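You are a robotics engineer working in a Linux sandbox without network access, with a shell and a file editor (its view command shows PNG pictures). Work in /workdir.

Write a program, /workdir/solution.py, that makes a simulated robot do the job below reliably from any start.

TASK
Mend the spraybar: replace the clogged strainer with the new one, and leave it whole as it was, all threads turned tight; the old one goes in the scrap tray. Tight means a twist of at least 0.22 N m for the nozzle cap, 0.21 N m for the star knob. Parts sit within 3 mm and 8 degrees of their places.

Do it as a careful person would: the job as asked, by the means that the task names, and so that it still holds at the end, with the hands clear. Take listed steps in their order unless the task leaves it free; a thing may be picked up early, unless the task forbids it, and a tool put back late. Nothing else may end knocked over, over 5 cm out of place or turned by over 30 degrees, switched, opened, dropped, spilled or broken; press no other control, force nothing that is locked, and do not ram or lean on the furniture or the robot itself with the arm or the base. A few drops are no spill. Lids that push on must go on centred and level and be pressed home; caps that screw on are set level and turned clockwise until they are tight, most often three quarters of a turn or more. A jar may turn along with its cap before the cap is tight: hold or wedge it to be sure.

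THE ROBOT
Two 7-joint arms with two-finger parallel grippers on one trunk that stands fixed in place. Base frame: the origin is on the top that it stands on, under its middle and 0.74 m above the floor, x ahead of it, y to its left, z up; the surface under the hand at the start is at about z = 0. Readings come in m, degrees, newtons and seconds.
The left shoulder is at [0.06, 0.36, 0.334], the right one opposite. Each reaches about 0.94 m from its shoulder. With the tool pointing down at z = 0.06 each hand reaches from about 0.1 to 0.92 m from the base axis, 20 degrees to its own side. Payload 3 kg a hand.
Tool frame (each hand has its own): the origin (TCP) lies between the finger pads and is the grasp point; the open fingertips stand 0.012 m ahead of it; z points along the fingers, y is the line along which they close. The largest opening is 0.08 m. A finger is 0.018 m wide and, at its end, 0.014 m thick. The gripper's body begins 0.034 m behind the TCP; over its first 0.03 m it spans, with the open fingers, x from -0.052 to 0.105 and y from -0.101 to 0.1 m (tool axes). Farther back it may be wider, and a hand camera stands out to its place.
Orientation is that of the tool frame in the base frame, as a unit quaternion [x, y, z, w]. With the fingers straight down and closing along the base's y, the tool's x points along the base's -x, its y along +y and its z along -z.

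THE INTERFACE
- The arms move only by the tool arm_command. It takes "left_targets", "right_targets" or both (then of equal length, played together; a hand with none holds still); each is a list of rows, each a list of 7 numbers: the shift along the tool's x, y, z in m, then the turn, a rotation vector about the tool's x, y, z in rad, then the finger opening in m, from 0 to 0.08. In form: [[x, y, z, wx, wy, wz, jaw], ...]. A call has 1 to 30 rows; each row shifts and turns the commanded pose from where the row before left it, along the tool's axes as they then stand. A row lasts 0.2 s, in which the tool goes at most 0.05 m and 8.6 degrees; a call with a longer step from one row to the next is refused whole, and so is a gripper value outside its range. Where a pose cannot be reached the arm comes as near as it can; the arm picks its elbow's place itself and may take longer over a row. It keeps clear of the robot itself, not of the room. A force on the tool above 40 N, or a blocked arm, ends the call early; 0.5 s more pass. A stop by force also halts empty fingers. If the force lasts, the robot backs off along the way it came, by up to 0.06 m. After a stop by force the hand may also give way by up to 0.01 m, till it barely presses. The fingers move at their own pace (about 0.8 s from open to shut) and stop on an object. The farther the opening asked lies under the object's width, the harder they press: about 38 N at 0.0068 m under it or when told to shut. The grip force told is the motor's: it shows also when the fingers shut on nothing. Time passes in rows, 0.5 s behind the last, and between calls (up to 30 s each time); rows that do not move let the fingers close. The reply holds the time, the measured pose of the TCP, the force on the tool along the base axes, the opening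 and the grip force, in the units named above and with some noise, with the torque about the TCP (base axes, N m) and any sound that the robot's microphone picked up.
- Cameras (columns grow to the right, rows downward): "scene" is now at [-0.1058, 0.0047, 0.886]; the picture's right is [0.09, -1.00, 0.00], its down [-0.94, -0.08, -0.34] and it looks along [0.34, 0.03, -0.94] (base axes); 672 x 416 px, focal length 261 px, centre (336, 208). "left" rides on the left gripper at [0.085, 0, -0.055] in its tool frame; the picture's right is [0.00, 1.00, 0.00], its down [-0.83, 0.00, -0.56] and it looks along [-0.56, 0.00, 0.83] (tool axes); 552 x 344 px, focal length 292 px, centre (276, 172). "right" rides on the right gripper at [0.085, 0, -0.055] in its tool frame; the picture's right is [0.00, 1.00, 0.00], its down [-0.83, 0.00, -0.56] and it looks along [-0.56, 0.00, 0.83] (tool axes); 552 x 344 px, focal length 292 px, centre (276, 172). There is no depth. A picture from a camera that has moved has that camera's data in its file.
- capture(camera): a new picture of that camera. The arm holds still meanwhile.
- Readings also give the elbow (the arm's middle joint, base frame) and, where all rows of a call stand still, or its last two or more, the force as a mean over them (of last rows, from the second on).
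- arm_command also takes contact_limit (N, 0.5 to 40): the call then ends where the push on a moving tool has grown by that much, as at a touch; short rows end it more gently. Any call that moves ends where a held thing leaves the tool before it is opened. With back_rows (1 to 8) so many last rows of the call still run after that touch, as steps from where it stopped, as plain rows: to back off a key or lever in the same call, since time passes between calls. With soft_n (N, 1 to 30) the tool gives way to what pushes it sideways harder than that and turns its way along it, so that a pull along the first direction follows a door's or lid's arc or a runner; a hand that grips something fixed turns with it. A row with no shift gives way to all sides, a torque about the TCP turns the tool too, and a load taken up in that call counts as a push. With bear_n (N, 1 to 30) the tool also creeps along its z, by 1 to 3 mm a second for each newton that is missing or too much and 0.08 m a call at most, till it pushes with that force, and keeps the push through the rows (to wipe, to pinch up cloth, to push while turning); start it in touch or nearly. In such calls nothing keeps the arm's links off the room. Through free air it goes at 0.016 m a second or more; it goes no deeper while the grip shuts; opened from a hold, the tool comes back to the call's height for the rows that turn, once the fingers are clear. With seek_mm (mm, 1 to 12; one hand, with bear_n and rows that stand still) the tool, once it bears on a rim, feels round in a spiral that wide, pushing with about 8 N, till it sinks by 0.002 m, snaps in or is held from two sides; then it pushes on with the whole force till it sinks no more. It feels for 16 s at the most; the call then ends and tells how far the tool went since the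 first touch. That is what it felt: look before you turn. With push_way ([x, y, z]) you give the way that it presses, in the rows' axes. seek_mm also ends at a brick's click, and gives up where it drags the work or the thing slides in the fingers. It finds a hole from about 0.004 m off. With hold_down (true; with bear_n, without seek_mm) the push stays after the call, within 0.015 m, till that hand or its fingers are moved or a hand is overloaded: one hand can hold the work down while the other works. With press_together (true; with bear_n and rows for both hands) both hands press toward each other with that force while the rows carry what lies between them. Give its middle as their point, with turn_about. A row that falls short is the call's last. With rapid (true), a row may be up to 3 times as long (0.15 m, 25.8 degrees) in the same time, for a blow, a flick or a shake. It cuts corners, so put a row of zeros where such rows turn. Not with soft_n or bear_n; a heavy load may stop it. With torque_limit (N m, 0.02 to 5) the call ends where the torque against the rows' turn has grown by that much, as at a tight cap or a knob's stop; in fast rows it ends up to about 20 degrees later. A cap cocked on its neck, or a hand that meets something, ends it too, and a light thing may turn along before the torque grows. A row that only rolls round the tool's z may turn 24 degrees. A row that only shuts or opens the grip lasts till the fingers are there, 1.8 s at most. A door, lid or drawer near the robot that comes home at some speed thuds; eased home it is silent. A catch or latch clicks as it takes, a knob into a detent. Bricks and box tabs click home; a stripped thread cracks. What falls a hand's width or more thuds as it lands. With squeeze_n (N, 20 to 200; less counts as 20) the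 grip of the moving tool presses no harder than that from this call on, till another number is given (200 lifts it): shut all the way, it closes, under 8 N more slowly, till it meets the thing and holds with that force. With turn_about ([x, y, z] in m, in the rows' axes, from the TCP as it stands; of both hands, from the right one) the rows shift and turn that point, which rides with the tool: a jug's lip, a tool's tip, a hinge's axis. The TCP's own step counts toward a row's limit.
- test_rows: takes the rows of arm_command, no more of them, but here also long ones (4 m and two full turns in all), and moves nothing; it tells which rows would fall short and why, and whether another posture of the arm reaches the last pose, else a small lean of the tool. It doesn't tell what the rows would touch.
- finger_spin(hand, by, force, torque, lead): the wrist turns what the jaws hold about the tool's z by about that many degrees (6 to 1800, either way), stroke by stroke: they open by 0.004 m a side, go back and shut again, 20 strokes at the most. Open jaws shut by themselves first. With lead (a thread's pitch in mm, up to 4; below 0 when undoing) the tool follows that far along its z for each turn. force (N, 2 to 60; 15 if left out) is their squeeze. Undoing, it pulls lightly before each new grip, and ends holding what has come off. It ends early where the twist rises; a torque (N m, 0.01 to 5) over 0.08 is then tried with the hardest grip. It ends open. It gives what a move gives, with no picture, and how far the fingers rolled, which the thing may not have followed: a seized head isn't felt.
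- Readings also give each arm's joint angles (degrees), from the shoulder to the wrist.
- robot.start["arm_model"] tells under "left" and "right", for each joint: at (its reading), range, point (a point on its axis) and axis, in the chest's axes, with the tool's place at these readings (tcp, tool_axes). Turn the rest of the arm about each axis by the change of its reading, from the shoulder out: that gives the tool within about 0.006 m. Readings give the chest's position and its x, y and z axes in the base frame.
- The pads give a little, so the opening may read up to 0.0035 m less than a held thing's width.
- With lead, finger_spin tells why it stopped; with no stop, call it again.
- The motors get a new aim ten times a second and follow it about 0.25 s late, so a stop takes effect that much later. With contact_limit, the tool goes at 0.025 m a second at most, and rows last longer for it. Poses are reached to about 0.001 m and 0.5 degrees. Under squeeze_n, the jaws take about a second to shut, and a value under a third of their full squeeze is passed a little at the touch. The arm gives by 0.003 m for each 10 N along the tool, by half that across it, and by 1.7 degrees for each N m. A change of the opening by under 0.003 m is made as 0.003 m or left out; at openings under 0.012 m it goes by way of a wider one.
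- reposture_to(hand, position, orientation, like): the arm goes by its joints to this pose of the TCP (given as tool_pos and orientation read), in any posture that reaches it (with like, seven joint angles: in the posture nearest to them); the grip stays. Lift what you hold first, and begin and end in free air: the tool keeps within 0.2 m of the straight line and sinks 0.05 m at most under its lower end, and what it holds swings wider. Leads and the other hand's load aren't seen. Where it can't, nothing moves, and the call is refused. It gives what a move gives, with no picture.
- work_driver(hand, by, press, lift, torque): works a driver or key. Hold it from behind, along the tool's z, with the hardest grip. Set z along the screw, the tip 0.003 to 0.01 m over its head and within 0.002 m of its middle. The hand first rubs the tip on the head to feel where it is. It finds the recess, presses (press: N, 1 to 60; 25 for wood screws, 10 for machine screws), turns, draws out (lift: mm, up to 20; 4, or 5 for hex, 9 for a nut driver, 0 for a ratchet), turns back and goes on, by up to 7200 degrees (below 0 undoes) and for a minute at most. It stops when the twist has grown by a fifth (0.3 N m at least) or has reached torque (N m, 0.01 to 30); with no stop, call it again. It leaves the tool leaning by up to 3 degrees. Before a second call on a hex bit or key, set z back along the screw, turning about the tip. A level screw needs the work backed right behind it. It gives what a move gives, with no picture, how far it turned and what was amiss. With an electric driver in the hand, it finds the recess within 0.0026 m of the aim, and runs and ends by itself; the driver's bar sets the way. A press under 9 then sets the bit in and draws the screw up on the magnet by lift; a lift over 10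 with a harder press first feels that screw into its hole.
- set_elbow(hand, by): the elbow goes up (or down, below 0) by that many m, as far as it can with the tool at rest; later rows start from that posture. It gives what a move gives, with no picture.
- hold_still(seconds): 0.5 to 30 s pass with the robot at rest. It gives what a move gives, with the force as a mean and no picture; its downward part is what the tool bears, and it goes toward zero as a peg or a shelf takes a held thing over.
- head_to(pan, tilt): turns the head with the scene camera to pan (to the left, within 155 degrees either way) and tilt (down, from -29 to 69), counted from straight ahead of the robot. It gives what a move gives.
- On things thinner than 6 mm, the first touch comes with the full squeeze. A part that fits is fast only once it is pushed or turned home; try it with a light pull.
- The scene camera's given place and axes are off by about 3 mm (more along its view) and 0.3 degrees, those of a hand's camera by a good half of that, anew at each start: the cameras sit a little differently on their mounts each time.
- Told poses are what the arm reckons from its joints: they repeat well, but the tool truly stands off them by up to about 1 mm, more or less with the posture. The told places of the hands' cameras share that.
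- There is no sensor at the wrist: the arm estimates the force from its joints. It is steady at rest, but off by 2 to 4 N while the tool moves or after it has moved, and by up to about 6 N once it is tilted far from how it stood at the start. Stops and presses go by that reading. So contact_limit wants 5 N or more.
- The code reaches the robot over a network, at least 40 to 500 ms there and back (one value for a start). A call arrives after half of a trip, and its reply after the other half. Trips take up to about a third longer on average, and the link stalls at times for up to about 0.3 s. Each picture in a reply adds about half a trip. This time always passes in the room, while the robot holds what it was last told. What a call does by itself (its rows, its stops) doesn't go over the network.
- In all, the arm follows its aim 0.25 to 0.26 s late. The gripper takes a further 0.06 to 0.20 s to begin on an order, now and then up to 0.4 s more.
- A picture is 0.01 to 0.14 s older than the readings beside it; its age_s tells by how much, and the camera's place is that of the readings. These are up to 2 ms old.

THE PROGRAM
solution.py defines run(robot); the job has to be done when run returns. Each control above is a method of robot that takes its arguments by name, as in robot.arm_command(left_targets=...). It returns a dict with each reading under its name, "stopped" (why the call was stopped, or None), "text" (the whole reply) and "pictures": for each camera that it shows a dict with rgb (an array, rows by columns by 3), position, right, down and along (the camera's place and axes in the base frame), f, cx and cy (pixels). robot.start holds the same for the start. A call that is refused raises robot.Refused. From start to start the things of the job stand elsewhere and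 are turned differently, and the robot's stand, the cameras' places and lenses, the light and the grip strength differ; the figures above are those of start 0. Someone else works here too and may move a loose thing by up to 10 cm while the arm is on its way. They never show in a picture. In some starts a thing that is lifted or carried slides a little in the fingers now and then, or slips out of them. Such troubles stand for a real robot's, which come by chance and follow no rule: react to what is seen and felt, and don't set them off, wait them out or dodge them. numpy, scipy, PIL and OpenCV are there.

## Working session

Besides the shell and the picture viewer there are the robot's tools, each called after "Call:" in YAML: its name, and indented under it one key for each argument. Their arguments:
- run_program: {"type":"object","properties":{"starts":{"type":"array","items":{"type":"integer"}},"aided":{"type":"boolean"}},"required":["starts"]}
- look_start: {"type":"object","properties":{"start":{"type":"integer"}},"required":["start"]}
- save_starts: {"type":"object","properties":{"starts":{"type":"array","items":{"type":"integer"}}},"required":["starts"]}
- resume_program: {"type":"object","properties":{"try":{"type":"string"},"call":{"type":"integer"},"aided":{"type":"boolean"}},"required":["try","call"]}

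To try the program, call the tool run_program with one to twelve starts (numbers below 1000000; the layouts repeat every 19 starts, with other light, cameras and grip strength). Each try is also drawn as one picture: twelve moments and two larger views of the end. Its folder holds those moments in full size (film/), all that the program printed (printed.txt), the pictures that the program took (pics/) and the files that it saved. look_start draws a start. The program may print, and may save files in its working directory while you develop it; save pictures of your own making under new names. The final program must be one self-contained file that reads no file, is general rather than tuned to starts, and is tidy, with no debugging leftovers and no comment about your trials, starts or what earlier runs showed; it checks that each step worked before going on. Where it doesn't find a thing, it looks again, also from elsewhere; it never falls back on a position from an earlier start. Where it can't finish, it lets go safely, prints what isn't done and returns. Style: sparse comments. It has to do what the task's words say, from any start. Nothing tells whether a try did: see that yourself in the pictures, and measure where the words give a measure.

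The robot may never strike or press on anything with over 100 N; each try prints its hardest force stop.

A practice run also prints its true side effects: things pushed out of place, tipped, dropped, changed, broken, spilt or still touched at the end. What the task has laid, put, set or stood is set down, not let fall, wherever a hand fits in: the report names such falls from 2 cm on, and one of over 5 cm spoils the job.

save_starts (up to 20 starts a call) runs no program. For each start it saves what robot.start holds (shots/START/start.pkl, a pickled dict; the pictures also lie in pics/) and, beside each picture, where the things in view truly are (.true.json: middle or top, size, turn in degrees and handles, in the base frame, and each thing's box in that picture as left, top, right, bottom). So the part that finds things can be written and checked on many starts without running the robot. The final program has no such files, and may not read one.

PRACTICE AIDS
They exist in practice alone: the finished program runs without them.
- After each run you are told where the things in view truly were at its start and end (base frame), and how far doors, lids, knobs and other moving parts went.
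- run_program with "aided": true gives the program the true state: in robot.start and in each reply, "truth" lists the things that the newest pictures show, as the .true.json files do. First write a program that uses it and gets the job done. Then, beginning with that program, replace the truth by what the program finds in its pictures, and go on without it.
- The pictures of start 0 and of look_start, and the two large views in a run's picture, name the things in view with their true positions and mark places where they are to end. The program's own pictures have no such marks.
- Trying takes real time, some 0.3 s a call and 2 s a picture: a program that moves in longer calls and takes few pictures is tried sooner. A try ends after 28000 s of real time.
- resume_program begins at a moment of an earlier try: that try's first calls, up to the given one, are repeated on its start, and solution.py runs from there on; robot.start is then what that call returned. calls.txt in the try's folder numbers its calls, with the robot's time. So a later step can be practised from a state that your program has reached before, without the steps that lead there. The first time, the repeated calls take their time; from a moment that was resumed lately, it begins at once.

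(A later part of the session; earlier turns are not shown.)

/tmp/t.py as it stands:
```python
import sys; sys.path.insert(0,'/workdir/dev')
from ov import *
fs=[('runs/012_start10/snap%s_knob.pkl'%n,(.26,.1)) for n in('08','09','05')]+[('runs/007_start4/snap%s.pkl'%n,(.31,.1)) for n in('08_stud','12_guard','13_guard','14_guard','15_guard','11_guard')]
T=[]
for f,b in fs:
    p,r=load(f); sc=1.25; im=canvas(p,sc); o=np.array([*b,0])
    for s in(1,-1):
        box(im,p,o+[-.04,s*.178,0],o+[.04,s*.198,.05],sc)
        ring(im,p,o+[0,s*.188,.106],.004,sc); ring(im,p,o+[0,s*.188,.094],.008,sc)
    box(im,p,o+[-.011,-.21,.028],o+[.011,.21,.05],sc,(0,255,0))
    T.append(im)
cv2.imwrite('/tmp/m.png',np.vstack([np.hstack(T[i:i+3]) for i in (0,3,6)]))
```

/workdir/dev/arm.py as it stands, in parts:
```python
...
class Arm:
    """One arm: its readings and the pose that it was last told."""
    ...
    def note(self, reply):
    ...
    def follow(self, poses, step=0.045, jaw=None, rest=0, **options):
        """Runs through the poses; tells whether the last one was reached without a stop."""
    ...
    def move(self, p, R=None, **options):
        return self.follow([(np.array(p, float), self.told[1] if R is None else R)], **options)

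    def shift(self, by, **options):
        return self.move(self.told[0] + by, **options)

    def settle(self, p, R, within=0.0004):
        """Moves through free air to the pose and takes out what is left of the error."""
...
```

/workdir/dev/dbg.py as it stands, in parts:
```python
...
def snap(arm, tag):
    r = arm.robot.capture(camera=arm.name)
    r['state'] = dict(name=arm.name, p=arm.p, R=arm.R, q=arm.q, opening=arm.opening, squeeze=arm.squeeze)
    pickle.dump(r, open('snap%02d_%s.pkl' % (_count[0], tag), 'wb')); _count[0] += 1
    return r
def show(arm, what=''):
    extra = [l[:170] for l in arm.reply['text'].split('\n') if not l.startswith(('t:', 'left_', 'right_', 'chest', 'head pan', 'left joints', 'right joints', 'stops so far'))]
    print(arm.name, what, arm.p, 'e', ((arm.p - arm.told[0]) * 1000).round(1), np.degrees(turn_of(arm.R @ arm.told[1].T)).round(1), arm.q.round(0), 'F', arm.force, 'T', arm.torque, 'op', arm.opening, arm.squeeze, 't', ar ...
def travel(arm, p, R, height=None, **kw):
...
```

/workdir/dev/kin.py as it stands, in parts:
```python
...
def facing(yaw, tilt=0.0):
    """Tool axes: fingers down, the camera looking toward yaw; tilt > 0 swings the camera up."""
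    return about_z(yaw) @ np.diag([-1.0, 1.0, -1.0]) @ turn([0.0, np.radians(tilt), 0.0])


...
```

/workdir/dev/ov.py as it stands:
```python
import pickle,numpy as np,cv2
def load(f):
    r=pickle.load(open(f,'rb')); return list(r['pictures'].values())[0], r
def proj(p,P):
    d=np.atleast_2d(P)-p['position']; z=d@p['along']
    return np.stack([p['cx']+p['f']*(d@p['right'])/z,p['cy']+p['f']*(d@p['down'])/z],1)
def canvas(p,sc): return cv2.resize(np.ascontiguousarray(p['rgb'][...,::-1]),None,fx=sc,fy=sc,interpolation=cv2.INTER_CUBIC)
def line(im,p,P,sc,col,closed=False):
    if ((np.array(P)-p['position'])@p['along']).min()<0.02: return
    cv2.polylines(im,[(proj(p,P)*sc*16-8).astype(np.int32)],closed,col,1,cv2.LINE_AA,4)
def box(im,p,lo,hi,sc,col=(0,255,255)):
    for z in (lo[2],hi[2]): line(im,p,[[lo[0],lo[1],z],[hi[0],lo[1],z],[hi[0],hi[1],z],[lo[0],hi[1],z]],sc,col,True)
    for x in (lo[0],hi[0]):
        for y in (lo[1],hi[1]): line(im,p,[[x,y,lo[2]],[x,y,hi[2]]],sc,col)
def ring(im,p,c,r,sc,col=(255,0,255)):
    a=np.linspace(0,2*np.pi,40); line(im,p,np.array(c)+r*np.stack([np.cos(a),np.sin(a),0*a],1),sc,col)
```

View /tmp/m.png

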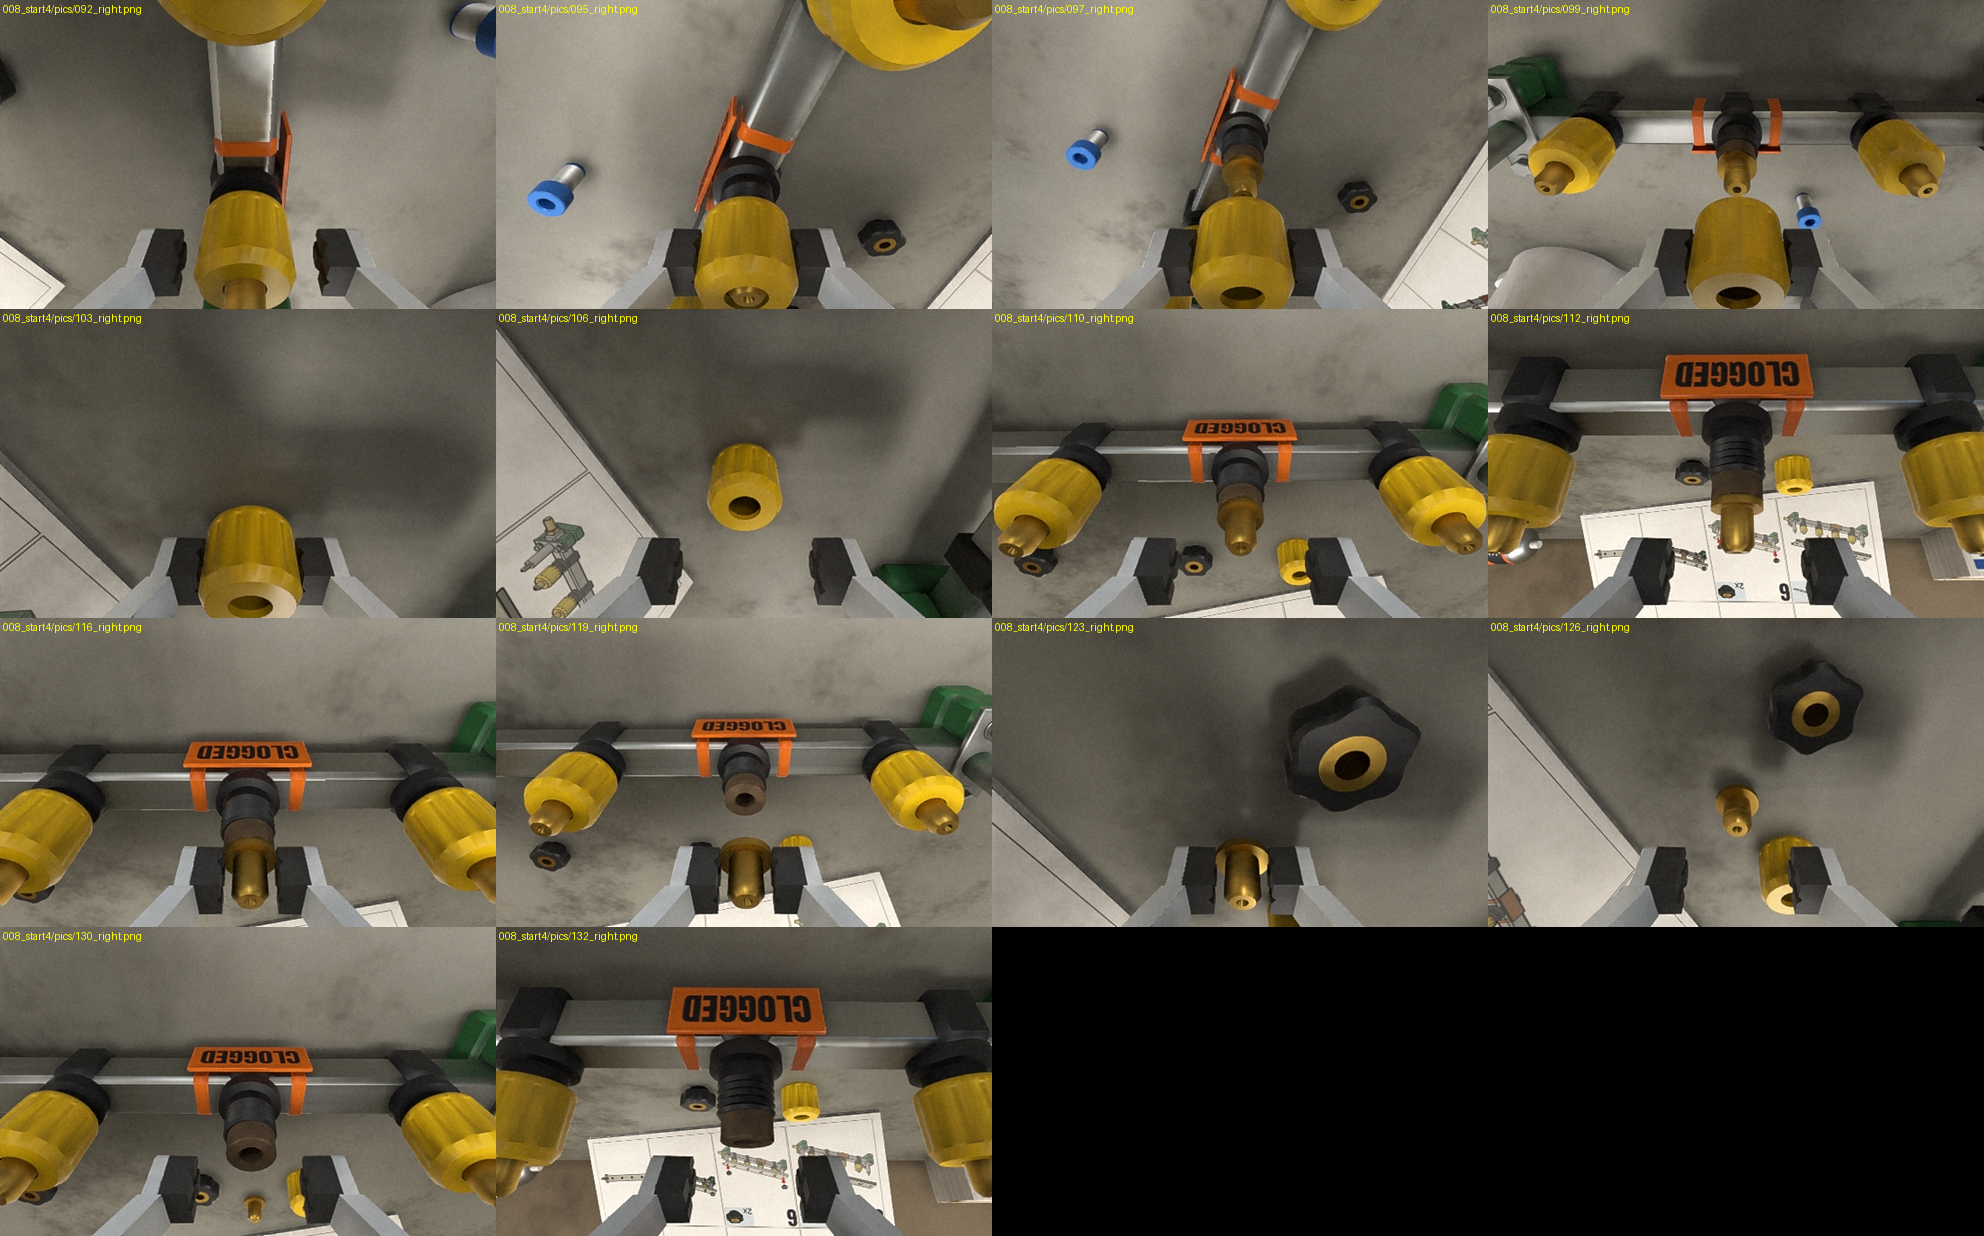

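```bash
cd /workdir && sed -i 's/    T.append(im)/    T.append(cv2.resize(im,(690,430)))/' /tmp/t.py && python /tmp/t.py
```

```text
(no output)
```

View /tmp/m.png

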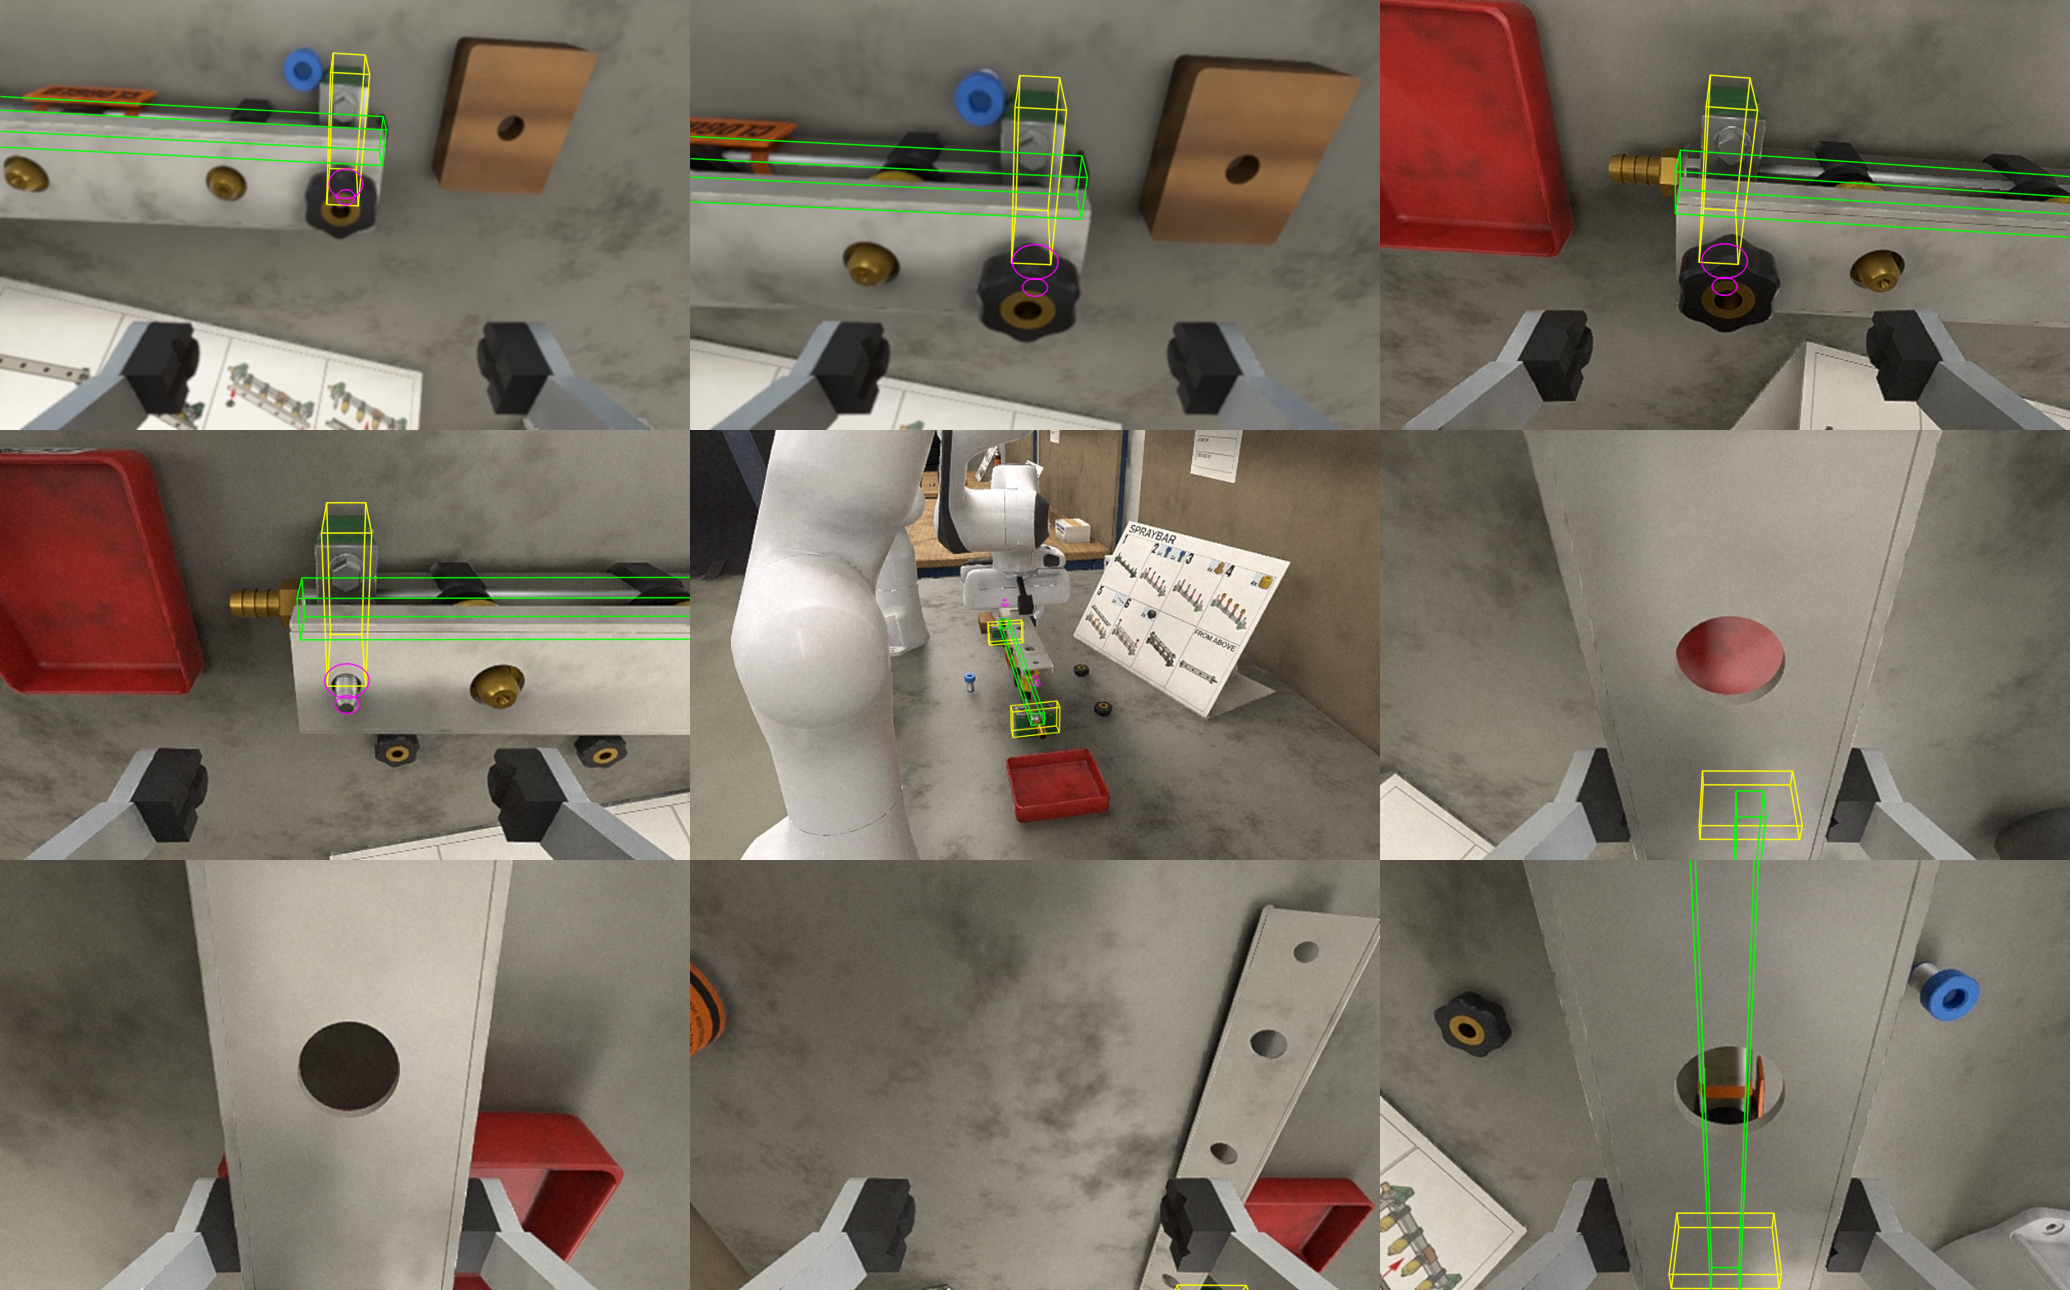

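```bash
cd /workdir && tail -12 runs/008_start4/calls.txt | cut -c1-200; tail -15 runs/008_start4/printed.txt | cut -c1-260; tail -50 runs/008_start4/solution.py
```

```text
104 583.5 s arm_command
105 583.7 s capture
106 584.9 s arm_command
107 585.8 s arm_command
108 586.0 s capture
109 587.2 s arm_command
110 590.5 s arm_command
111 591.4 s arm_command
112 591.6 s capture
113 593.2 s arm_command
114 593.4 s capture
115 595.0 s arm_command
     [('new strainer', [0.21, 0.078, 0.017], [0.021, 0.021, 0.034], 91.0, 0), ('brass tip', [0.469, 0.151, 0.012], [0.021, 0.021, 0.024], 0.0, 0), ('nozzle cap', [0.44, 0.198, 0.015], [0.034, 0.034, 0.029], -91.0, 0)]
right go at [0.4695 0.1495 0.1308] err [-0.5 -0.5  0.8] ang [0. 0. 0.] [29.9, 35.0, 23.5, 103.0, -18.6, 45.6, -26.8] F [0.1, -0.9, 0.1] T [0.02, -0.03, 0.02] op 0.0394 0.0 t 587.2
      ['stops so far: 1, the hardest at 98 N']
right go at [0.3095 0.1445 0.1305] err [-0.5 -0.5  0.5] ang [ 0.2 -0.1  0.1] [51.6, 20.3, 12.0, 124.8, -7.1, 35.3, 68.5] F [0.5, -1.5, -0.2] T [0.1, 0.14, 0.09] op 0.0394 0.2 t 590.5
      ['stops so far: 1, the hardest at 98 N']
right go at [0.3097 0.1445 0.1013] err [-0.3 -0.5  1.3] ang [0.  0.  0.1] [52.1, 24.1, 11.1, 124.4, -8.4, 32.2, 69.3] F [1.4, -0.6, 0.8] T [-0.11, 0.15, 0.08] op 0.0394 0.1 t 591.4
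      ['stops so far: 1, the hardest at 98 N']
snap 12 old []
     [('new strainer', [0.21, 0.078, 0.017], [0.021, 0.021, 0.034], 91.0, 0), ('brass tip', [0.469, 0.151, 0.012], [0.021, 0.021, 0.024], 0.0, 0), ('nozzle cap', [0.44, 0.198, 0.015], [0.034, 0.034, 0.029], -91.0, 0), ('clogged strainer', [0.31, 0.145, 0.066],
right go at [0.3098 0.1442 0.1015] err [-0.2 -0.8  1.5] ang [0.  0.3 0.4] [79.8, 23.6, -13.6, 127.5, -53.2, 27.7, 115.1] F [0.7, -0.9, -2.6] T [-0.16, -0.15, 0.08] op 0.0394 0.0 t 593.2
      ['stops so far: 1, the hardest at 98 N']
snap 13 old []
     [('new strainer', [0.21, 0.078, 0.017], [0.021, 0.021, 0.034], 91.0, 0), ('brass tip', [0.469, 0.151, 0.012], [0.021, 0.021, 0.024], 0.0, 0), ('nozzle cap', [0.44, 0.198, 0.015], [0.034, 0.034, 0.029], -91.0, 0), ('clogged strainer', [0.31, 0.145, 0.066],
right go at [0.3095 0.1455 0.1017] err [-0.5  0.5  1.7] ang [0.3 0.1 0.2] [52.6, 24.0, 10.7, 124.5, -7.7, 32.0, 68.7] F [0.1, -1.9, 0.6] T [0.09, 0.0, -0.06] op 0.0394 0.1 t 595.0
      ['stops so far: 1, the hardest at 98 N']
    def tr(tag):
        r = b.snap(h, tag)
        print('    ', [(t['name'], t.get('centre'), t.get('size'), t['yaw'], t.get('tilt')) for t in r['truth'] if t['name'] not in ('leaflet', 'star knob', 'scrap tray', 'strainer block', 'nozzle guard') and not (t['name'] in ('nozzle cap', 'brass tip') and abs(t['centre'][0] - .31) < .002 and abs(t['centre'][1] - .145) > .05)])
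    b.go(h, [0.31, 0.145, 0.25], down(0))
    b.last = robot.reposture_to(hand=h, position=[0.31, 0.145, 0.25], orientation=[float(v) for v in Rot.from_matrix(down(90)).as_quat()], like=[55, 15, 10, 120, 0, 45, -25])
    b.cmd[h] = (np.array([0.31, 0.145, 0.25]), down(90)); b.show(h, 'repost')
    b.go(h, [0.31, 0.145, 0.081], down(90), jaw=0.05)
    tr('cap')
    for i in range(3):
        r = b.spin('right', by=-1080, force=30, torque=1.0, lead=-2)
        tr('cap')
        if r['right_finger_force'] > 5: break
    p, R = b.cmd['right']
    b.go(h, p + [0, 0, 0.045], step=0.01)
    tr('cap')
    b.go(h, [0.31, 0.145, 0.14], down(180))
    tr('cap')
    b.go(h, [0.44, 0.2, 0.14], down(90))
    b.go(h, [0.44, 0.2, 0.03], down(90))
    b.go(h, [0.44, 0.2, 0.005], contact_limit=5)
    tr('cap')
    b.grip(h, 0.05)
    b.go(h, [0.44, 0.2, 0.06])
    tr('cap')
    b.go(h, [0.44, 0.2, 0.14])
    b.go(h, [0.31, 0.145, 0.14], down(90))
    b.go(h, [0.31, 0.145, 0.115], down(0))
    tr('tip')
    b.go(h, [0.31, 0.145, 0.11], down(0, -30))
    tr('tip')
    b.go(h, [0.31, 0.145, 0.11], down(0))
    b.go(h, [0.31, 0.145, 0.097], down(0))
    b.grip(h, 0.0, squeeze_n=25)
    tr('tip')
    b.go(h, [0.31, 0.145, 0.13], step=0.01)
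    tr('tip')
    b.go(h, [0.44, 0.15, 0.13], down(90))
    b.go(h, [0.47, 0.15, 0.03], down(90))
    b.go(h, [0.47, 0.15, 0.005], contact_limit=5)
    tr('tip')
    b.grip(h, 0.04)
    b.go(h, [0.47, 0.15, 0.05])
    tr('tip')
    b.go(h, [0.47, 0.15, 0.13])
    b.go(h, [0.31, 0.145, 0.13], down(0))
    b.go(h, [0.31, 0.145, 0.10], down(0))
    tr('old')
    b.go(h, [0.31, 0.145, 0.10], down(0, -30))
    tr('old')
    b.go(h, [0.31, 0.145, 0.10], down(0))
```

```bash
cd /workdir && cat dev/kin.py dev/arm.py dev/dbg.py > solution.py && cat >> solution.py <<'E'

def truth(arm, name):
    r = arm.robot.capture(camera=arm.name)
    return [(t['centre'], t['tilt']) for t in r['truth'] if t['name'] == name]
def run(robot):
    a = Arm(robot, 'right')
    R = facing(0)
    a.settle(np.array([.31, .145, .0885]), R); show(a)
    a.follow([a.told], jaw=0.0, squeeze_n=25); show(a, 'grip')
    for dx in (0.001, 0.002, 0.003):
        a.move([.31, .145, .122], step=0.01)
        a.settle(np.array([.31 + dx, .145, .118]), R); show(a, 'over %g' % dx)
        print(truth(a, 'clogged strainer'))
        a.follow([a.told], rest=14, bear_n=7); a.told = a.p, R; show(a, 'bear')
        print(truth(a, 'clogged strainer'))
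        if a.p[2] > 0.093:
            a.follow([a.told], rest=2, bear_n=7, seek_mm=4); a.told = a.p, R; show(a, 'seek')
            print(truth(a, 'clogged strainer'))
        a.move(a.p + [0, 0, 0.03], step=0.01)
E
```

```text
(no output)
```

Call:
resume_program:
  try: "runs/008_start4"
  call: 115
  aided: true

```text
start 4: the program ran to its end; ended at 642 s after 36 calls; force stops 0; side effects: wj spray bench stock5 tipped; wj spray bench stock5 was pushed out of place; wj clogged is still touched; picture: runs/013_start4/film.png
truly, at the start (base frame, m): new strainer middle [0.21, 0.078, 0.017], turned 91.0 degrees; brass tip middle [0.31, 0.145, 0.09], turned -90.0 degrees; brass tip middle [0.31, 0.055, 0.09], turned -90.0 degrees; brass tip middle [0.31, -0.035, 0.09], turned -90.0 degrees; nozzle guard middle [0.31, 0.1, 0.089], turned -90.0 degrees; star knob middle [0.31, 0.288, 0.105], turned -90.0 degrees; star knob middle [0.31, -0.088, 0.105], turned -90.0 degrees; scrap tray top [0.31, -0.235, 0.004], turned -90.0 degrees; leaflet middle [0.635, 0.126, 0.133], turned -71.0 degrees; strainer block middle [0.3, 0.39, 0.015], turned -90.0 degrees; scrap tray middle [0.31, -0.235, 0.014], turned -90.0 degrees
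truly, at the end (base frame, m): brass tip middle [0.31, 0.235, 0.09], turned -90.0 degrees; new strainer middle [0.21, 0.078, 0.017], turned 91.0 degrees; brass tip middle [0.469, 0.151, 0.012], turned 0.0 degrees; brass tip middle [0.31, 0.055, 0.09], turned -90.0 degrees; brass tip middle [0.31, -0.035, 0.09], turned -90.0 degrees; nozzle guard middle [0.491, -0.421, 0.007], turned -88.0 degrees; nozzle cap middle [0.31, 0.235, 0.075], turned -90.0 degrees; nozzle cap middle [0.44, 0.198, 0.015], turned -91.0 degrees; nozzle cap middle [0.31, 0.055, 0.075], turned -90.0 degrees; nozzle cap middle [0.31, -0.035, 0.075], turned -90.0 degrees; star knob middle [0.442, 0.101, 0.009], turned 178.0 degrees; star knob middle [0.44, -0.05, 0.009], turned 90.0 degrees; clogged strainer middle [0.31, 0.145, 0.096], turned -89.0 degrees; scrap tray top [0.31, -0.235, 0.004], turned -90.0 degrees; strainer block middle [0.3, 0.39, 0.015], turned -90.0 degrees; leaflet middle [0.647, 0.13, 0.133], turned -72.0 degrees
.07] op 0.0203 23.5 t 600.2 
right over 0.001 [0.3116 0.1442 0.1176] e [ 0.6 -0.8 -0.4] [ 0.2 -0.5 -0.5] [ 53.  22.  11. 125.  -8.  34.  69.] F [-0.6 -1.3  1. ] T [ 0.07 -0.11  0.11] op 0.0203 23.9 t 605.3 
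[([0.311, 0.145, 0.096], 0)]
right bear [0.3113 0.1443 0.0927] e [0. 0. 0.] [ 0.1 -0.3 -0.3] [ 53.  25.  10. 124.  -9.  31.  70.] F [ 0.6 -1.8  0.3] T [0.17 0.14 0.08] op 0.0203 24.6 t 609.3 
[([0.311, 0.145, 0.07], 1)]
right over 0.002 [0.3117 0.1451 0.1186] e [-0.3  0.1  0.6] [-0.3  0.2  0.1] [ 52.  22.  11. 124.  -7.  35.  68.] F [ 0.4 -0.2  1.1] T [-0.08  0.17  0.12] op 0.0203 23.7 t 615.5 
[([0.311, 0.145, 0.096], 2)]
right bear [0.3117 0.1449 0.0967] e [0. 0. 0.] [-0.2  0.2  0.1] [ 53.  25.  10. 124.  -8.  32.  69.] F [ 0.4 -0.9  0.8] T [0.04 0.19 0.21] op 0.0203 23.6 t 619.5 
[([0.311, 0.145, 0.075], 2)]
   ! right t 625.6 [0.31   0.1444 0.0881] ['the right tool went since the first touch: [-0.0015, -0.0003, -0.0004]', 'stopped in row 3 (right hand): it sank and bears again, or is held from two sides; the commanded pose is now the measured one']
right seek [0.31   0.1444 0.0881] e [0. 0. 0.] [ 0.1 -0.5 -0.6] [ 54.  26.  10. 124.  -9.  30.  71.] F [ 0.4 -2.3  2. ] T [0.19 0.1  0.04] op 0.0203 23.7 t 625.6 ['the right tool went since the first touch: [-0.0015, -0.0003, -0.0004]', 'stopped in row 3 (right hand): it sank and bears again, or is held from two sides; the commanded pose is now the measured one']
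[([0.31, 0.145, 0.066], 0)]
right over 0.003 [0.3131 0.1453 0.1182] e [0.1 0.3 0.2] [0.2 0.  0.3] [ 52.  22.  11. 124.  -7.  34.  68.] F [ 0.4 -1.4  1.1] T [-0.04  0.    0.  ] op 0.0203 24.2 t 631.9 
[([0.313, 0.146, 0.096], 0)]
right bear [0.3124 0.1456 0.1113] e [0. 0. 0.] [0.1 0.2 0.5] [ 52.  23.  11. 124.  -7.  34.  68.] F [-1.4 -1.8  6.7] T [-0.02  0.2   0.15] op 0.0203 23.8 t 635.9 
[([0.312, 0.146, 0.089], 0)]
   ! right t 640.0 [0.3108 0.1442 0.088 ] ['the right tool went since the first touch: [-0.0016, -0.0013, -0.0235]', 'stopped in row 3 (right hand): it sank and bears again, or is held from two sides; the commanded pose is now the measured one']
right seek [0.3108 0.1442 0.088 ] e [0. 0. 0.] [ 0.9 -2.1  0.5] [ 54.  25.   9. 125. -11.  28.  71.] F [ 0.8 -1.5  1. ] T [0.22 0.07 0.1 ] op 0.0203 23.6 t 640.0 ['the right tool went since the first touch: [-0.0016, -0.0013, -0.0235]', 'stopped in row 3 (right hand): it sank and bears again, or is held from two sides; the commanded pose is now the measured one']
[([0.311, 0.145, 0.066], 0)]
```

```bash
cd /workdir && cat dev/kin.py dev/arm.py dev/dbg.py > solution.py && cat >> solution.py <<'E'

def truth(arm, name, near=None):
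    r = arm.robot.capture(camera=arm.name)
    return [(t['centre'], t['yaw'], t['tilt']) for t in r['truth'] if t['name'] == name and (near is None or np.hypot(*(np.array(t['centre'][:2]) - near[:2])) < 0.04)]
def spin(a, **kw):
    a.note(a.robot.finger_spin(hand=a.name, **kw)); a.told = a.p, a.R; a.jaw = a.opening; show(a, 'spin')
def run(robot):
    a = Arm(robot, 'right')
    R = facing(0); R9 = facing(90)
    a.move([.31, .145, .14], R)
    travel(a, [.469, .151, .06], R9, 0.14, jaw=0.035)
    c = truth(a, 'brass tip', a.p)[0][0]
    a.settle(np.array([c[0], c[1], .022]), R9)
    a.follow([a.told], jaw=0.0, squeeze_n=25); show(a, 'grip')
    snap(a, 'tip')
    travel(a, [.31, .145, .125], R, 0.14)
    for dx in (0.0015, 0.003, 0.0):
        a.move([.31, .145, .125], R, step=0.01)
        a.settle(np.array([.31 + dx, .145, .109]), R); show(a, 'over %g' % dx)
        print(truth(a, 'brass tip', a.p))
        a.follow([a.told], rest=10, bear_n=7); a.told = a.p, a.R; show(a, 'bear')
        print(truth(a, 'brass tip', a.p))
        if a.p[2] > 0.102:
            a.follow([a.told], rest=2, bear_n=7, seek_mm=4); a.told = a.p, a.R
            print(truth(a, 'brass tip', a.p))
        if dx: a.move(a.p + [0, 0, 0.02], step=0.01)
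    a.follow([a.told], jaw=0.03)
    a.move([.31, .145, .14], R)
    travel(a, [.44, .198, .06], R9, 0.14, jaw=0.05)
    c = truth(a, 'nozzle cap', a.p)[0][0]
    a.settle(np.array([c[0], c[1], .022]), R9)
    a.follow([a.told], jaw=0.0, squeeze_n=30); show(a, 'grip')
    travel(a, [.31, .145, .135], R, 0.15)
    a.settle(np.array([.3115, .145, .13]), R)
    a.move([.3115, .145, .10], step=0.005); show(a, 'down')
    print(truth(a, 'nozzle cap', a.p))
    a.follow([a.told], rest=12, bear_n=7); a.told = a.p, a.R; show(a, 'bear')
    print(truth(a, 'nozzle cap', a.p), truth(a, 'brass tip', a.p))
    for i in range(3):
        spin(a, by=540, force=25, torque=0.4, lead=2.5)
        print(truth(a, 'nozzle cap', a.p), truth(a, 'brass tip', a.p))
E
```

```text
(no output)
```

Call:
resume_program:
  try: "runs/008_start4"
  call: 115
  aided: true

```text
start 4: the program ran to its end; ended at 776 s after 66 calls; force stops 0; side effects: wj spray bench stock5 tipped; wj spray bench stock5 was pushed out of place; picture: runs/014_start4/film.png
truly, at the start (base frame, m): new strainer middle [0.21, 0.078, 0.017], turned 91.0 degrees; brass tip middle [0.31, 0.145, 0.09], turned -90.0 degrees; brass tip middle [0.31, 0.055, 0.09], turned -90.0 degrees; brass tip middle [0.31, -0.035, 0.09], turned -90.0 degrees; nozzle guard middle [0.31, 0.1, 0.089], turned -90.0 degrees; star knob middle [0.31, 0.288, 0.105], turned -90.0 degrees; star knob middle [0.31, -0.088, 0.105], turned -90.0 degrees; scrap tray top [0.31, -0.235, 0.004], turned -90.0 degrees; leaflet middle [0.635, 0.126, 0.133], turned -71.0 degrees; strainer block middle [0.3, 0.39, 0.015], turned -90.0 degrees; scrap tray middle [0.31, -0.235, 0.014], turned -90.0 degrees
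truly, at the end (base frame, m): new strainer middle [0.21, 0.078, 0.017], turned 91.0 degrees; brass tip middle [0.31, 0.145, 0.09], turned -80.0 degrees; brass tip middle [0.31, 0.055, 0.09], turned -90.0 degrees; brass tip middle [0.31, -0.035, 0.09], turned -90.0 degrees; nozzle guard middle [0.491, -0.421, 0.007], turned -88.0 degrees; nozzle cap middle [0.31, 0.235, 0.075], turned -90.0 degrees; nozzle cap middle [0.31, 0.145, 0.075], turned -9.0 degrees; nozzle cap middle [0.31, 0.055, 0.075], turned -90.0 degrees; nozzle cap middle [0.31, -0.035, 0.075], turned -90.0 degrees; star knob middle [0.442, 0.101, 0.009], turned 178.0 degrees; star knob middle [0.44, -0.05, 0.009], turned 90.0 degrees; scrap tray top [0.31, -0.235, 0.004], turned -90.0 degrees; strainer block middle [0.3, 0.39, 0.015], turned -90.0 degrees; leaflet middle [0.647, 0.13, 0.133], turned -72.0 degrees; scrap tray middle [0.31, -0.235, 0.014], turned -90.0 degrees
.0122 20.5 t 627.3 
[([0.311, 0.146, 0.09], -90.0, 0)]
right over 0 [0.3101 0.1441 0.1082] e [ 0.1 -0.9 -0.8] [0.1 0.1 0. ] [ 52.  23.  11. 125.  -8.  33.  69.] F [ 1.4 -0.8  0.1] T [0.04 0.15 0.09] op 0.0122 20.0 t 633.4 
[([0.308, 0.145, 0.099], -90.0, 0)]
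right bear [0.3102 0.1452 0.1045] e [0. 0. 0.] [0. 0. 0.] [ 52.  24.  11. 124.  -8.  33.  69.] F [ 0.  -1.8  7.3] T [ 0.19 -0.01  0.01] op 0.0122 20.2 t 636.5 
[([0.308, 0.146, 0.095], -90.0, 1)]
   ! right t 653.7 [0.3117 0.144  0.0983] ['the right tool went since the first touch: [0.0016, -0.0011, -0.0064]']
[([0.31, 0.145, 0.09], -80.0, 0)]
right grip [0.4404 0.1984 0.0214] e [ 0.4  0.4 -0.6] [-0.4  0.2  0.2] [ 38.  50.  20.  94. -24.  40. -20.] F [1.  0.1 1. ] T [-0.08  0.06 -0.01] op 0.0333 27.8 t 666.3 
right down [0.3113 0.145  0.0999] e [-0.2  0.  -0.1] [0.1 0.2 0.3] [ 51.  24.  12. 124.  -9.  32.  69.] F [-0.1 -0.5  1.3] T [0.01 0.03 0.12] op 0.0333 27.8 t 675.9 
[([0.309, 0.145, 0.093], 180.0, 0)]
right bear [0.3119 0.1446 0.0902] e [0. 0. 0.] [0. 0. 0.] [ 51.  26.  12. 124.  -9.  31.  69.] F [-0.5 -2.5  6.2] T [-0.08  0.11  0.19] op 0.0333 28.0 t 679.4 
[([0.31, 0.145, 0.083], 180.0, 0)] [([0.31, 0.145, 0.09], -80.0, 0)]
   ! right t 721.1 [0.3112 0.1444 0.0874] ['fingers rolled: 540.0', 'strokes: 4']
right spin [0.3112 0.1444 0.0874] e [0. 0. 0.] [0. 0. 0.] [ 66.  25.  -2. 124.   3.  30.  62.] F [ 0.4 -0.7  0.7] T [ 0.07  0.09 -0.03] op 0.0514 0.0 t 721.1 ['fingers rolled: 540.0', 'strokes: 4']
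[([0.31, 0.145, 0.078], -1.0, 0)] [([0.31, 0.145, 0.09], -80.0, 0)]
   ! right t 760.6 [0.3116 0.145  0.0844] ['fingers rolled: 388.0', 'strokes: 4', 'stopped: the twist at the wrist rose to the torque asked for']
right spin [0.3116 0.145  0.0844] e [0. 0. 0.] [0. 0. 0.] [ 62.  26.   2. 124.  -1.  30.  36.] F [0.4 0.2 0.9] T [-0.15  0.05 -0.05] op 0.0514 0.1 t 760.6 ['fingers rolled: 388.0', 'strokes: 4', 'stopped: the twist at the wrist rose to the torque asked for']
[([0.31, 0.145, 0.075], -9.0, 0)] [([0.31, 0.145, 0.09], -80.0, 0)]
   ! right t 775.6 [0.3118 0.1446 0.0844] ['fingers rolled: 21.0', 'strokes: 2', 'stopped: the twist at the wrist rose to the torque asked for']
right spin [0.3118 0.1446 0.0844] e [0. 0. 0.] [0. 0. 0.] [ 67.  26.  -4. 124.   3.  30.  63.] F [-0.8 -2.5  0.3] T [ 0.28 -0.05  0.17] op 0.0514 0.1 t 775.6 ['fingers rolled: 21.0', 'strokes: 2', 'stopped: the twist at the wrist rose to the torque asked for']
[([0.31, 0.145, 0.075], -9.0, 0)] [([0.31, 0.145, 0.09], -80.0, 0)]
```

```bash
cd /workdir && grep -v '^   !' runs/014_start4/printed.txt | cut -c1-520
```

```text
right grip [0.4686 0.1514 0.0216] e [-0.4  0.4 -0.4] [-0.1  0.2  0. ] [ 34.  47.  18. 100. -22.  37. -25.] F [ 2.6 -1.2 -0.2] T [0.07 0.25 0.07] op 0.0122 19.7 t 606.2 
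right over 0.0015 [0.3121 0.1447 0.1094] e [ 0.6 -0.3  0.4] [0.1 0.1 0.1] [ 52.  23.  11. 124.  -8.  33.  69.] F [ 0.3 -0.7 -0.9] T [0.   0.15 0.12] op 0.0122 20.5 t 614.9 
[([0.31, 0.145, 0.1], -90.0, 0)]
right bear [0.3119 0.1455 0.0997] e [0. 0. 0.] [0. 0. 0.] [ 52.  24.  11. 124.  -9.  32.  70.] F [-1.8 -3.3  7.4] T [ 0.25 -0.09  0.12] op 0.0122 20.2 t 618.1 
[([0.31, 0.146, 0.09], -90.0, 0)]
right over 0.003 [0.3129 0.1445 0.1096] e [-0.1 -0.5  0.6] [ 0.  -0.3  0.1] [ 52.  23.  11. 124.  -8.  33.  69.] F [ 0.6 -1.7  0.8] T [ 0.02  0.08 -0.01] op 0.0122 20.3 t 624.1 
[([0.311, 0.145, 0.1], -90.0, 0)]
right bear [0.3129 0.1452 0.0996] e [0. 0. 0.] [0. 0. 0.] [ 52.  24.  11. 124.  -9.  32.  70.] F [-0.9 -0.5  6. ] T [ 0.11 -0.05  0.07] op 0.0122 20.5 t 627.3 
[([0.311, 0.146, 0.09], -90.0, 0)]
right over 0 [0.3101 0.1441 0.1082] e [ 0.1 -0.9 -0.8] [0.1 0.1 0. ] [ 52.  23.  11. 125.  -8.  33.  69.] F [ 1.4 -0.8  0.1] T [0.04 0.15 0.09] op 0.0122 20.0 t 633.4 
[([0.308, 0.145, 0.099], -90.0, 0)]
right bear [0.3102 0.1452 0.1045] e [0. 0. 0.] [0. 0. 0.] [ 52.  24.  11. 124.  -8.  33.  69.] F [ 0.  -1.8  7.3] T [ 0.19 -0.01  0.01] op 0.0122 20.2 t 636.5 
[([0.308, 0.146, 0.095], -90.0, 1)]
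[([0.31, 0.145, 0.09], -80.0, 0)]
right grip [0.4404 0.1984 0.0214] e [ 0.4  0.4 -0.6] [-0.4  0.2  0.2] [ 38.  50.  20.  94. -24.  40. -20.] F [1.  0.1 1. ] T [-0.08  0.06 -0.01] op 0.0333 27.8 t 666.3 
right down [0.3113 0.145  0.0999] e [-0.2  0.  -0.1] [0.1 0.2 0.3] [ 51.  24.  12. 124.  -9.  32.  69.] F [-0.1 -0.5  1.3] T [0.01 0.03 0.12] op 0.0333 27.8 t 675.9 
[([0.309, 0.145, 0.093], 180.0, 0)]
right bear [0.3119 0.1446 0.0902] e [0. 0. 0.] [0. 0. 0.] [ 51.  26.  12. 124.  -9.  31.  69.] F [-0.5 -2.5  6.2] T [-0.08  0.11  0.19] op 0.0333 28.0 t 679.4 
[([0.31, 0.145, 0.083], 180.0, 0)] [([0.31, 0.145, 0.09], -80.0, 0)]
right spin [0.3112 0.1444 0.0874] e [0. 0. 0.] [0. 0. 0.] [ 66.  25.  -2. 124.   3.  30.  62.] F [ 0.4 -0.7  0.7] T [ 0.07  0.09 -0.03] op 0.0514 0.0 t 721.1 ['fingers rolled: 540.0', 'strokes: 4']
[([0.31, 0.145, 0.078], -1.0, 0)] [([0.31, 0.145, 0.09], -80.0, 0)]
right spin [0.3116 0.145  0.0844] e [0. 0. 0.] [0. 0. 0.] [ 62.  26.   2. 124.  -1.  30.  36.] F [0.4 0.2 0.9] T [-0.15  0.05 -0.05] op 0.0514 0.1 t 760.6 ['fingers rolled: 388.0', 'strokes: 4', 'stopped: the twist at the wrist rose to the torque asked for']
[([0.31, 0.145, 0.075], -9.0, 0)] [([0.31, 0.145, 0.09], -80.0, 0)]
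right spin [0.3118 0.1446 0.0844] e [0. 0. 0.] [0. 0. 0.] [ 67.  26.  -4. 124.   3.  30.  63.] F [-0.8 -2.5  0.3] T [ 0.28 -0.05  0.17] op 0.0514 0.1 t 775.6 ['fingers rolled: 21.0', 'strokes: 2', 'stopped: the twist at the wrist rose to the torque asked for']
[([0.31, 0.145, 0.075], -9.0, 0)] [([0.31, 0.145, 0.09], -80.0, 0)]
```

```bash
cd /workdir && tail -2 runs/014_start4/calls.txt; cat dev/kin.py dev/arm.py dev/dbg.py > solution.py && cat >> solution.py <<'E'

def truth(arm, name, near=None):
    r = arm.robot.capture(camera=arm.name)
    return [(t['centre'], t['yaw'], t['tilt']) for t in r['truth'] if t['name'] == name and (near is None or np.hypot(*(np.array(t['centre'][:2]) - near[:2])) < 0.04)]
def spin(a, **kw):
    a.note(a.robot.finger_spin(hand=a.name, **kw)); a.told = a.p, a.R; a.jaw = a.opening; show(a, 'spin')
def run(robot):
    a = Arm(robot, 'right')
    a.shift([0, 0, 0.07])
    R9 = facing(90)
    travel(a, [.491, -.421, .08], facing(92), 0.16, jaw=0.075)
    c, yaw, _ = truth(a, 'nozzle guard', a.p)[0]
    snap(a, 'guard')
    a.settle(np.array([c[0], c[1], .0145]), facing(yaw + 180))
    a.follow([a.told], jaw=0.0, squeeze_n=40); show(a, 'grip')
    snap(a, 'guard')
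    a.shift([0, 0, .05], step=.01, rest=3); show(a, 'lifted')
    travel(a, [.31, .1, .14], R9, 0.16)
    snap(a, 'guard')
    for dx, dy in ((0, 0.002), (0.003, 0), (0, -0.004), (0.0, 0)):
        a.move([.31, .1, .125], R9, step=0.01)
        a.settle(np.array([.31 + dx, .1 + dy, .12]), R9); show(a, 'over %g %g' % (dx, dy))
        print(truth(a, 'nozzle guard'))
        a.follow([a.told], rest=14, bear_n=8); a.told = a.p, a.R; show(a, 'bear')
        print(truth(a, 'nozzle guard'))
        if a.p[2] > 0.100:
            a.follow([a.told], rest=2, bear_n=8, seek_mm=5); a.told = a.p, a.R; show(a, 'seek')
            print(truth(a, 'nozzle guard'))
        if dx or dy: a.move(a.p + [0, 0, 0.02], step=0.01)
    a.follow([a.told], jaw=0.07)
    a.move([.31, .1, .15], R9)
    print(truth(a, 'nozzle guard'))
    travel(a, [.442, .101, .06], R9, 0.15, jaw=0.05)
    c, yaw, _ = truth(a, 'star knob', a.p)[0]
    a.settle(np.array([c[0], c[1], .016]), R9)
    a.follow([a.told], jaw=0.0, squeeze_n=30); show(a, 'grip')
    R = facing(0)
    travel(a, [.31, .288, .15], R, 0.15)
    for dx in (0.004, 0.0025, 0.001):
        a.settle(np.array([.31 + dx, .288, .128]), R)
        print(truth(a, 'star knob', a.p))
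        a.follow([a.told], rest=10, bear_n=7); a.told = a.p, a.R; show(a, 'bear')
        print(truth(a, 'star knob', a.p))
        if dx > 0.001: a.move(a.p + [0, 0, 0.012], step=0.01)
    for i in range(3):
        spin(a, by=1080, force=25, torque=0.4, lead=1.25)
        print(truth(a, 'star knob', a.p))
E
```

```text
180 775.8 s capture
181 776.1 s capture
```

Call:
resume_program:
  try: "runs/014_start4"
  call: 181
  aided: true

```text
start 4: the program ran to its end; ended at 1053 s after 90 calls; force stops 0; side effects: wj spray bench stock5 tipped; wj spray bench stock5 was pushed out of place; picture: runs/015_start4/film.png
truly, at the start (base frame, m): new strainer middle [0.21, 0.078, 0.017], turned 91.0 degrees; brass tip middle [0.31, 0.145, 0.09], turned -90.0 degrees; brass tip middle [0.31, 0.055, 0.09], turned -90.0 degrees; brass tip middle [0.31, -0.035, 0.09], turned -90.0 degrees; nozzle guard middle [0.31, 0.1, 0.089], turned -90.0 degrees; star knob middle [0.31, 0.288, 0.105], turned -90.0 degrees; star knob middle [0.31, -0.088, 0.105], turned -90.0 degrees; scrap tray top [0.31, -0.235, 0.004], turned -90.0 degrees; leaflet middle [0.635, 0.126, 0.133], turned -71.0 degrees; strainer block middle [0.3, 0.39, 0.015], turned -90.0 degrees; scrap tray middle [0.31, -0.235, 0.014], turned -90.0 degrees
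truly, at the end (base frame, m): brass tip middle [0.31, 0.235, 0.09], turned -90.0 degrees; new strainer middle [0.21, 0.078, 0.017], turned 91.0 degrees; brass tip middle [0.31, 0.145, 0.09], turned -80.0 degrees; brass tip middle [0.31, 0.055, 0.09], turned -90.0 degrees; brass tip middle [0.31, -0.035, 0.09], turned -90.0 degrees; nozzle guard middle [0.31, 0.099, 0.089], turned -90.0 degrees; nozzle cap middle [0.31, 0.235, 0.075], turned -90.0 degrees; star knob middle [0.31, 0.288, 0.105], turned 78.0 degrees; star knob middle [0.44, -0.05, 0.009], turned 90.0 degrees; scrap tray top [0.31, -0.235, 0.004], turned -90.0 degrees; strainer block middle [0.3, 0.39, 0.015], turned -90.0 degrees; leaflet middle [0.647, 0.13, 0.133], turned -72.0 degrees
 'stopped in row 3 (right hand): it sank and bears again, or is held from two sides; the commanded pose is now the measured one']
[([0.31, 0.098, 0.089], -90.0, 0)]
right over 0 0 [0.3105 0.1002 0.1205] e [0.5 0.2 0.5] [-0.4 -0.2  0.2] [ 56.  16.   6. 133.  -4.  32. -26.] F [-0.1 -2.8 -1.9] T [ 0.21 -0.01  0.02] op 0.0496 36.0 t 836.1 
[([0.31, 0.099, 0.113], -90.0, 2)]
right bear [0.3105 0.0998 0.0962] e [0. 0. 0.] [0. 0. 0.] [ 56.  20.   5. 132.  -5.  29. -25.] F [ 1.8 -0.7  5.6] T [-0.35  0.11  0.09] op 0.0496 36.4 t 840.0 
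[([0.31, 0.099, 0.089], -90.0, 0)]
[([0.31, 0.099, 0.089], -90.0, 0)]
right grip [0.443  0.1009 0.0165] e [ 1.  -0.1  0.5] [0.  0.2 0. ] [ 48.  39.   2. 114.  -3.  27. -38.] F [ 0.4  0.3 -0.3] T [-0.13  0.12 -0.06] op 0.0313 27.8 t 851.7 
[([0.312, 0.288, 0.119], 88.0, 0)]
right bear [0.3123 0.2877 0.1205] e [0. 0. 0.] [0. 0. 0.] [70. 40. -2. 92.  1. 48. 68.] F [-4.  -7.7  7.7] T [0.16 0.14 0.11] op 0.0313 27.9 t 863.0 
[([0.31, 0.288, 0.112], 91.0, 0)]
[([0.31, 0.289, 0.119], 91.0, 1)]
right bear [0.3127 0.2875 0.1208] e [0. 0. 0.] [0. 0. 0.] [70. 40. -1. 92.  1. 48. 68.] F [-0.1 -2.7  5.4] T [-0.01  0.16  0.12] op 0.0312 27.5 t 871.1 
[([0.31, 0.288, 0.112], 92.0, 0)]
[([0.308, 0.288, 0.119], 92.0, 0)]
right bear [0.3117 0.2877 0.1212] e [0. 0. 0.] [0. 0. 0.] [70. 40. -1. 92.  1. 48. 68.] F [ 3.9 -3.1  7. ] T [-0.04  0.33  0.26] op 0.0312 27.8 t 879.3 
[([0.31, 0.288, 0.112], 89.0, 0)]
   ! right t 947.4 [0.3112 0.2877 0.1192] ['fingers rolled: 910.0', 'strokes: 6']
right spin [0.3112 0.2877 0.1192] e [0. 0. 0.] [0. 0. 0.] [60. 41. 10. 91. -9. 50. 84.] F [-1.2 -2.  -0.1] T [ 0.19 -0.06  0.04] op 0.0483 0.1 t 947.4 ['fingers rolled: 910.0', 'strokes: 6']
[([0.31, 0.288, 0.109], -102.0, 0)]
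   ! right t 1014.2 [0.3111 0.2876 0.1168] ['fingers rolled: 921.0', 'strokes: 6']
right spin [0.3111 0.2876 0.1168] e [0. 0. 0.] [0. 0. 0.] [ 60.  41.  11.  92.  -9.  48. 104.] F [ 1.4 -1.2  0.3] T [0.08 0.18 0.01] op 0.0481 0.1 t 1014.2 ['fingers rolled: 921.0', 'strokes: 6']
[([0.31, 0.288, 0.106], 56.0, 0)]
   ! right t 1052.2 [0.3114 0.2877 0.1153] ['fingers rolled: 312.0', 'strokes: 4', 'stopped: the twist at the wrist rose to the torque asked for']
right spin [0.3114 0.2877 0.1153] e [0. 0. 0.] [0. 0. 0.] [ 55.  42.  17.  92. -15.  49.  47.] F [-0.6 -2.4  0.6] T [ 0.17 -0.05  0.05] op 0.0484 0.0 t 1052.2 ['fingers rolled: 312.0', 'strokes: 4', 'stopped: the twist at the wrist rose to the torque asked for']
[([0.31, 0.288, 0.105], 78.0, 0)]
```

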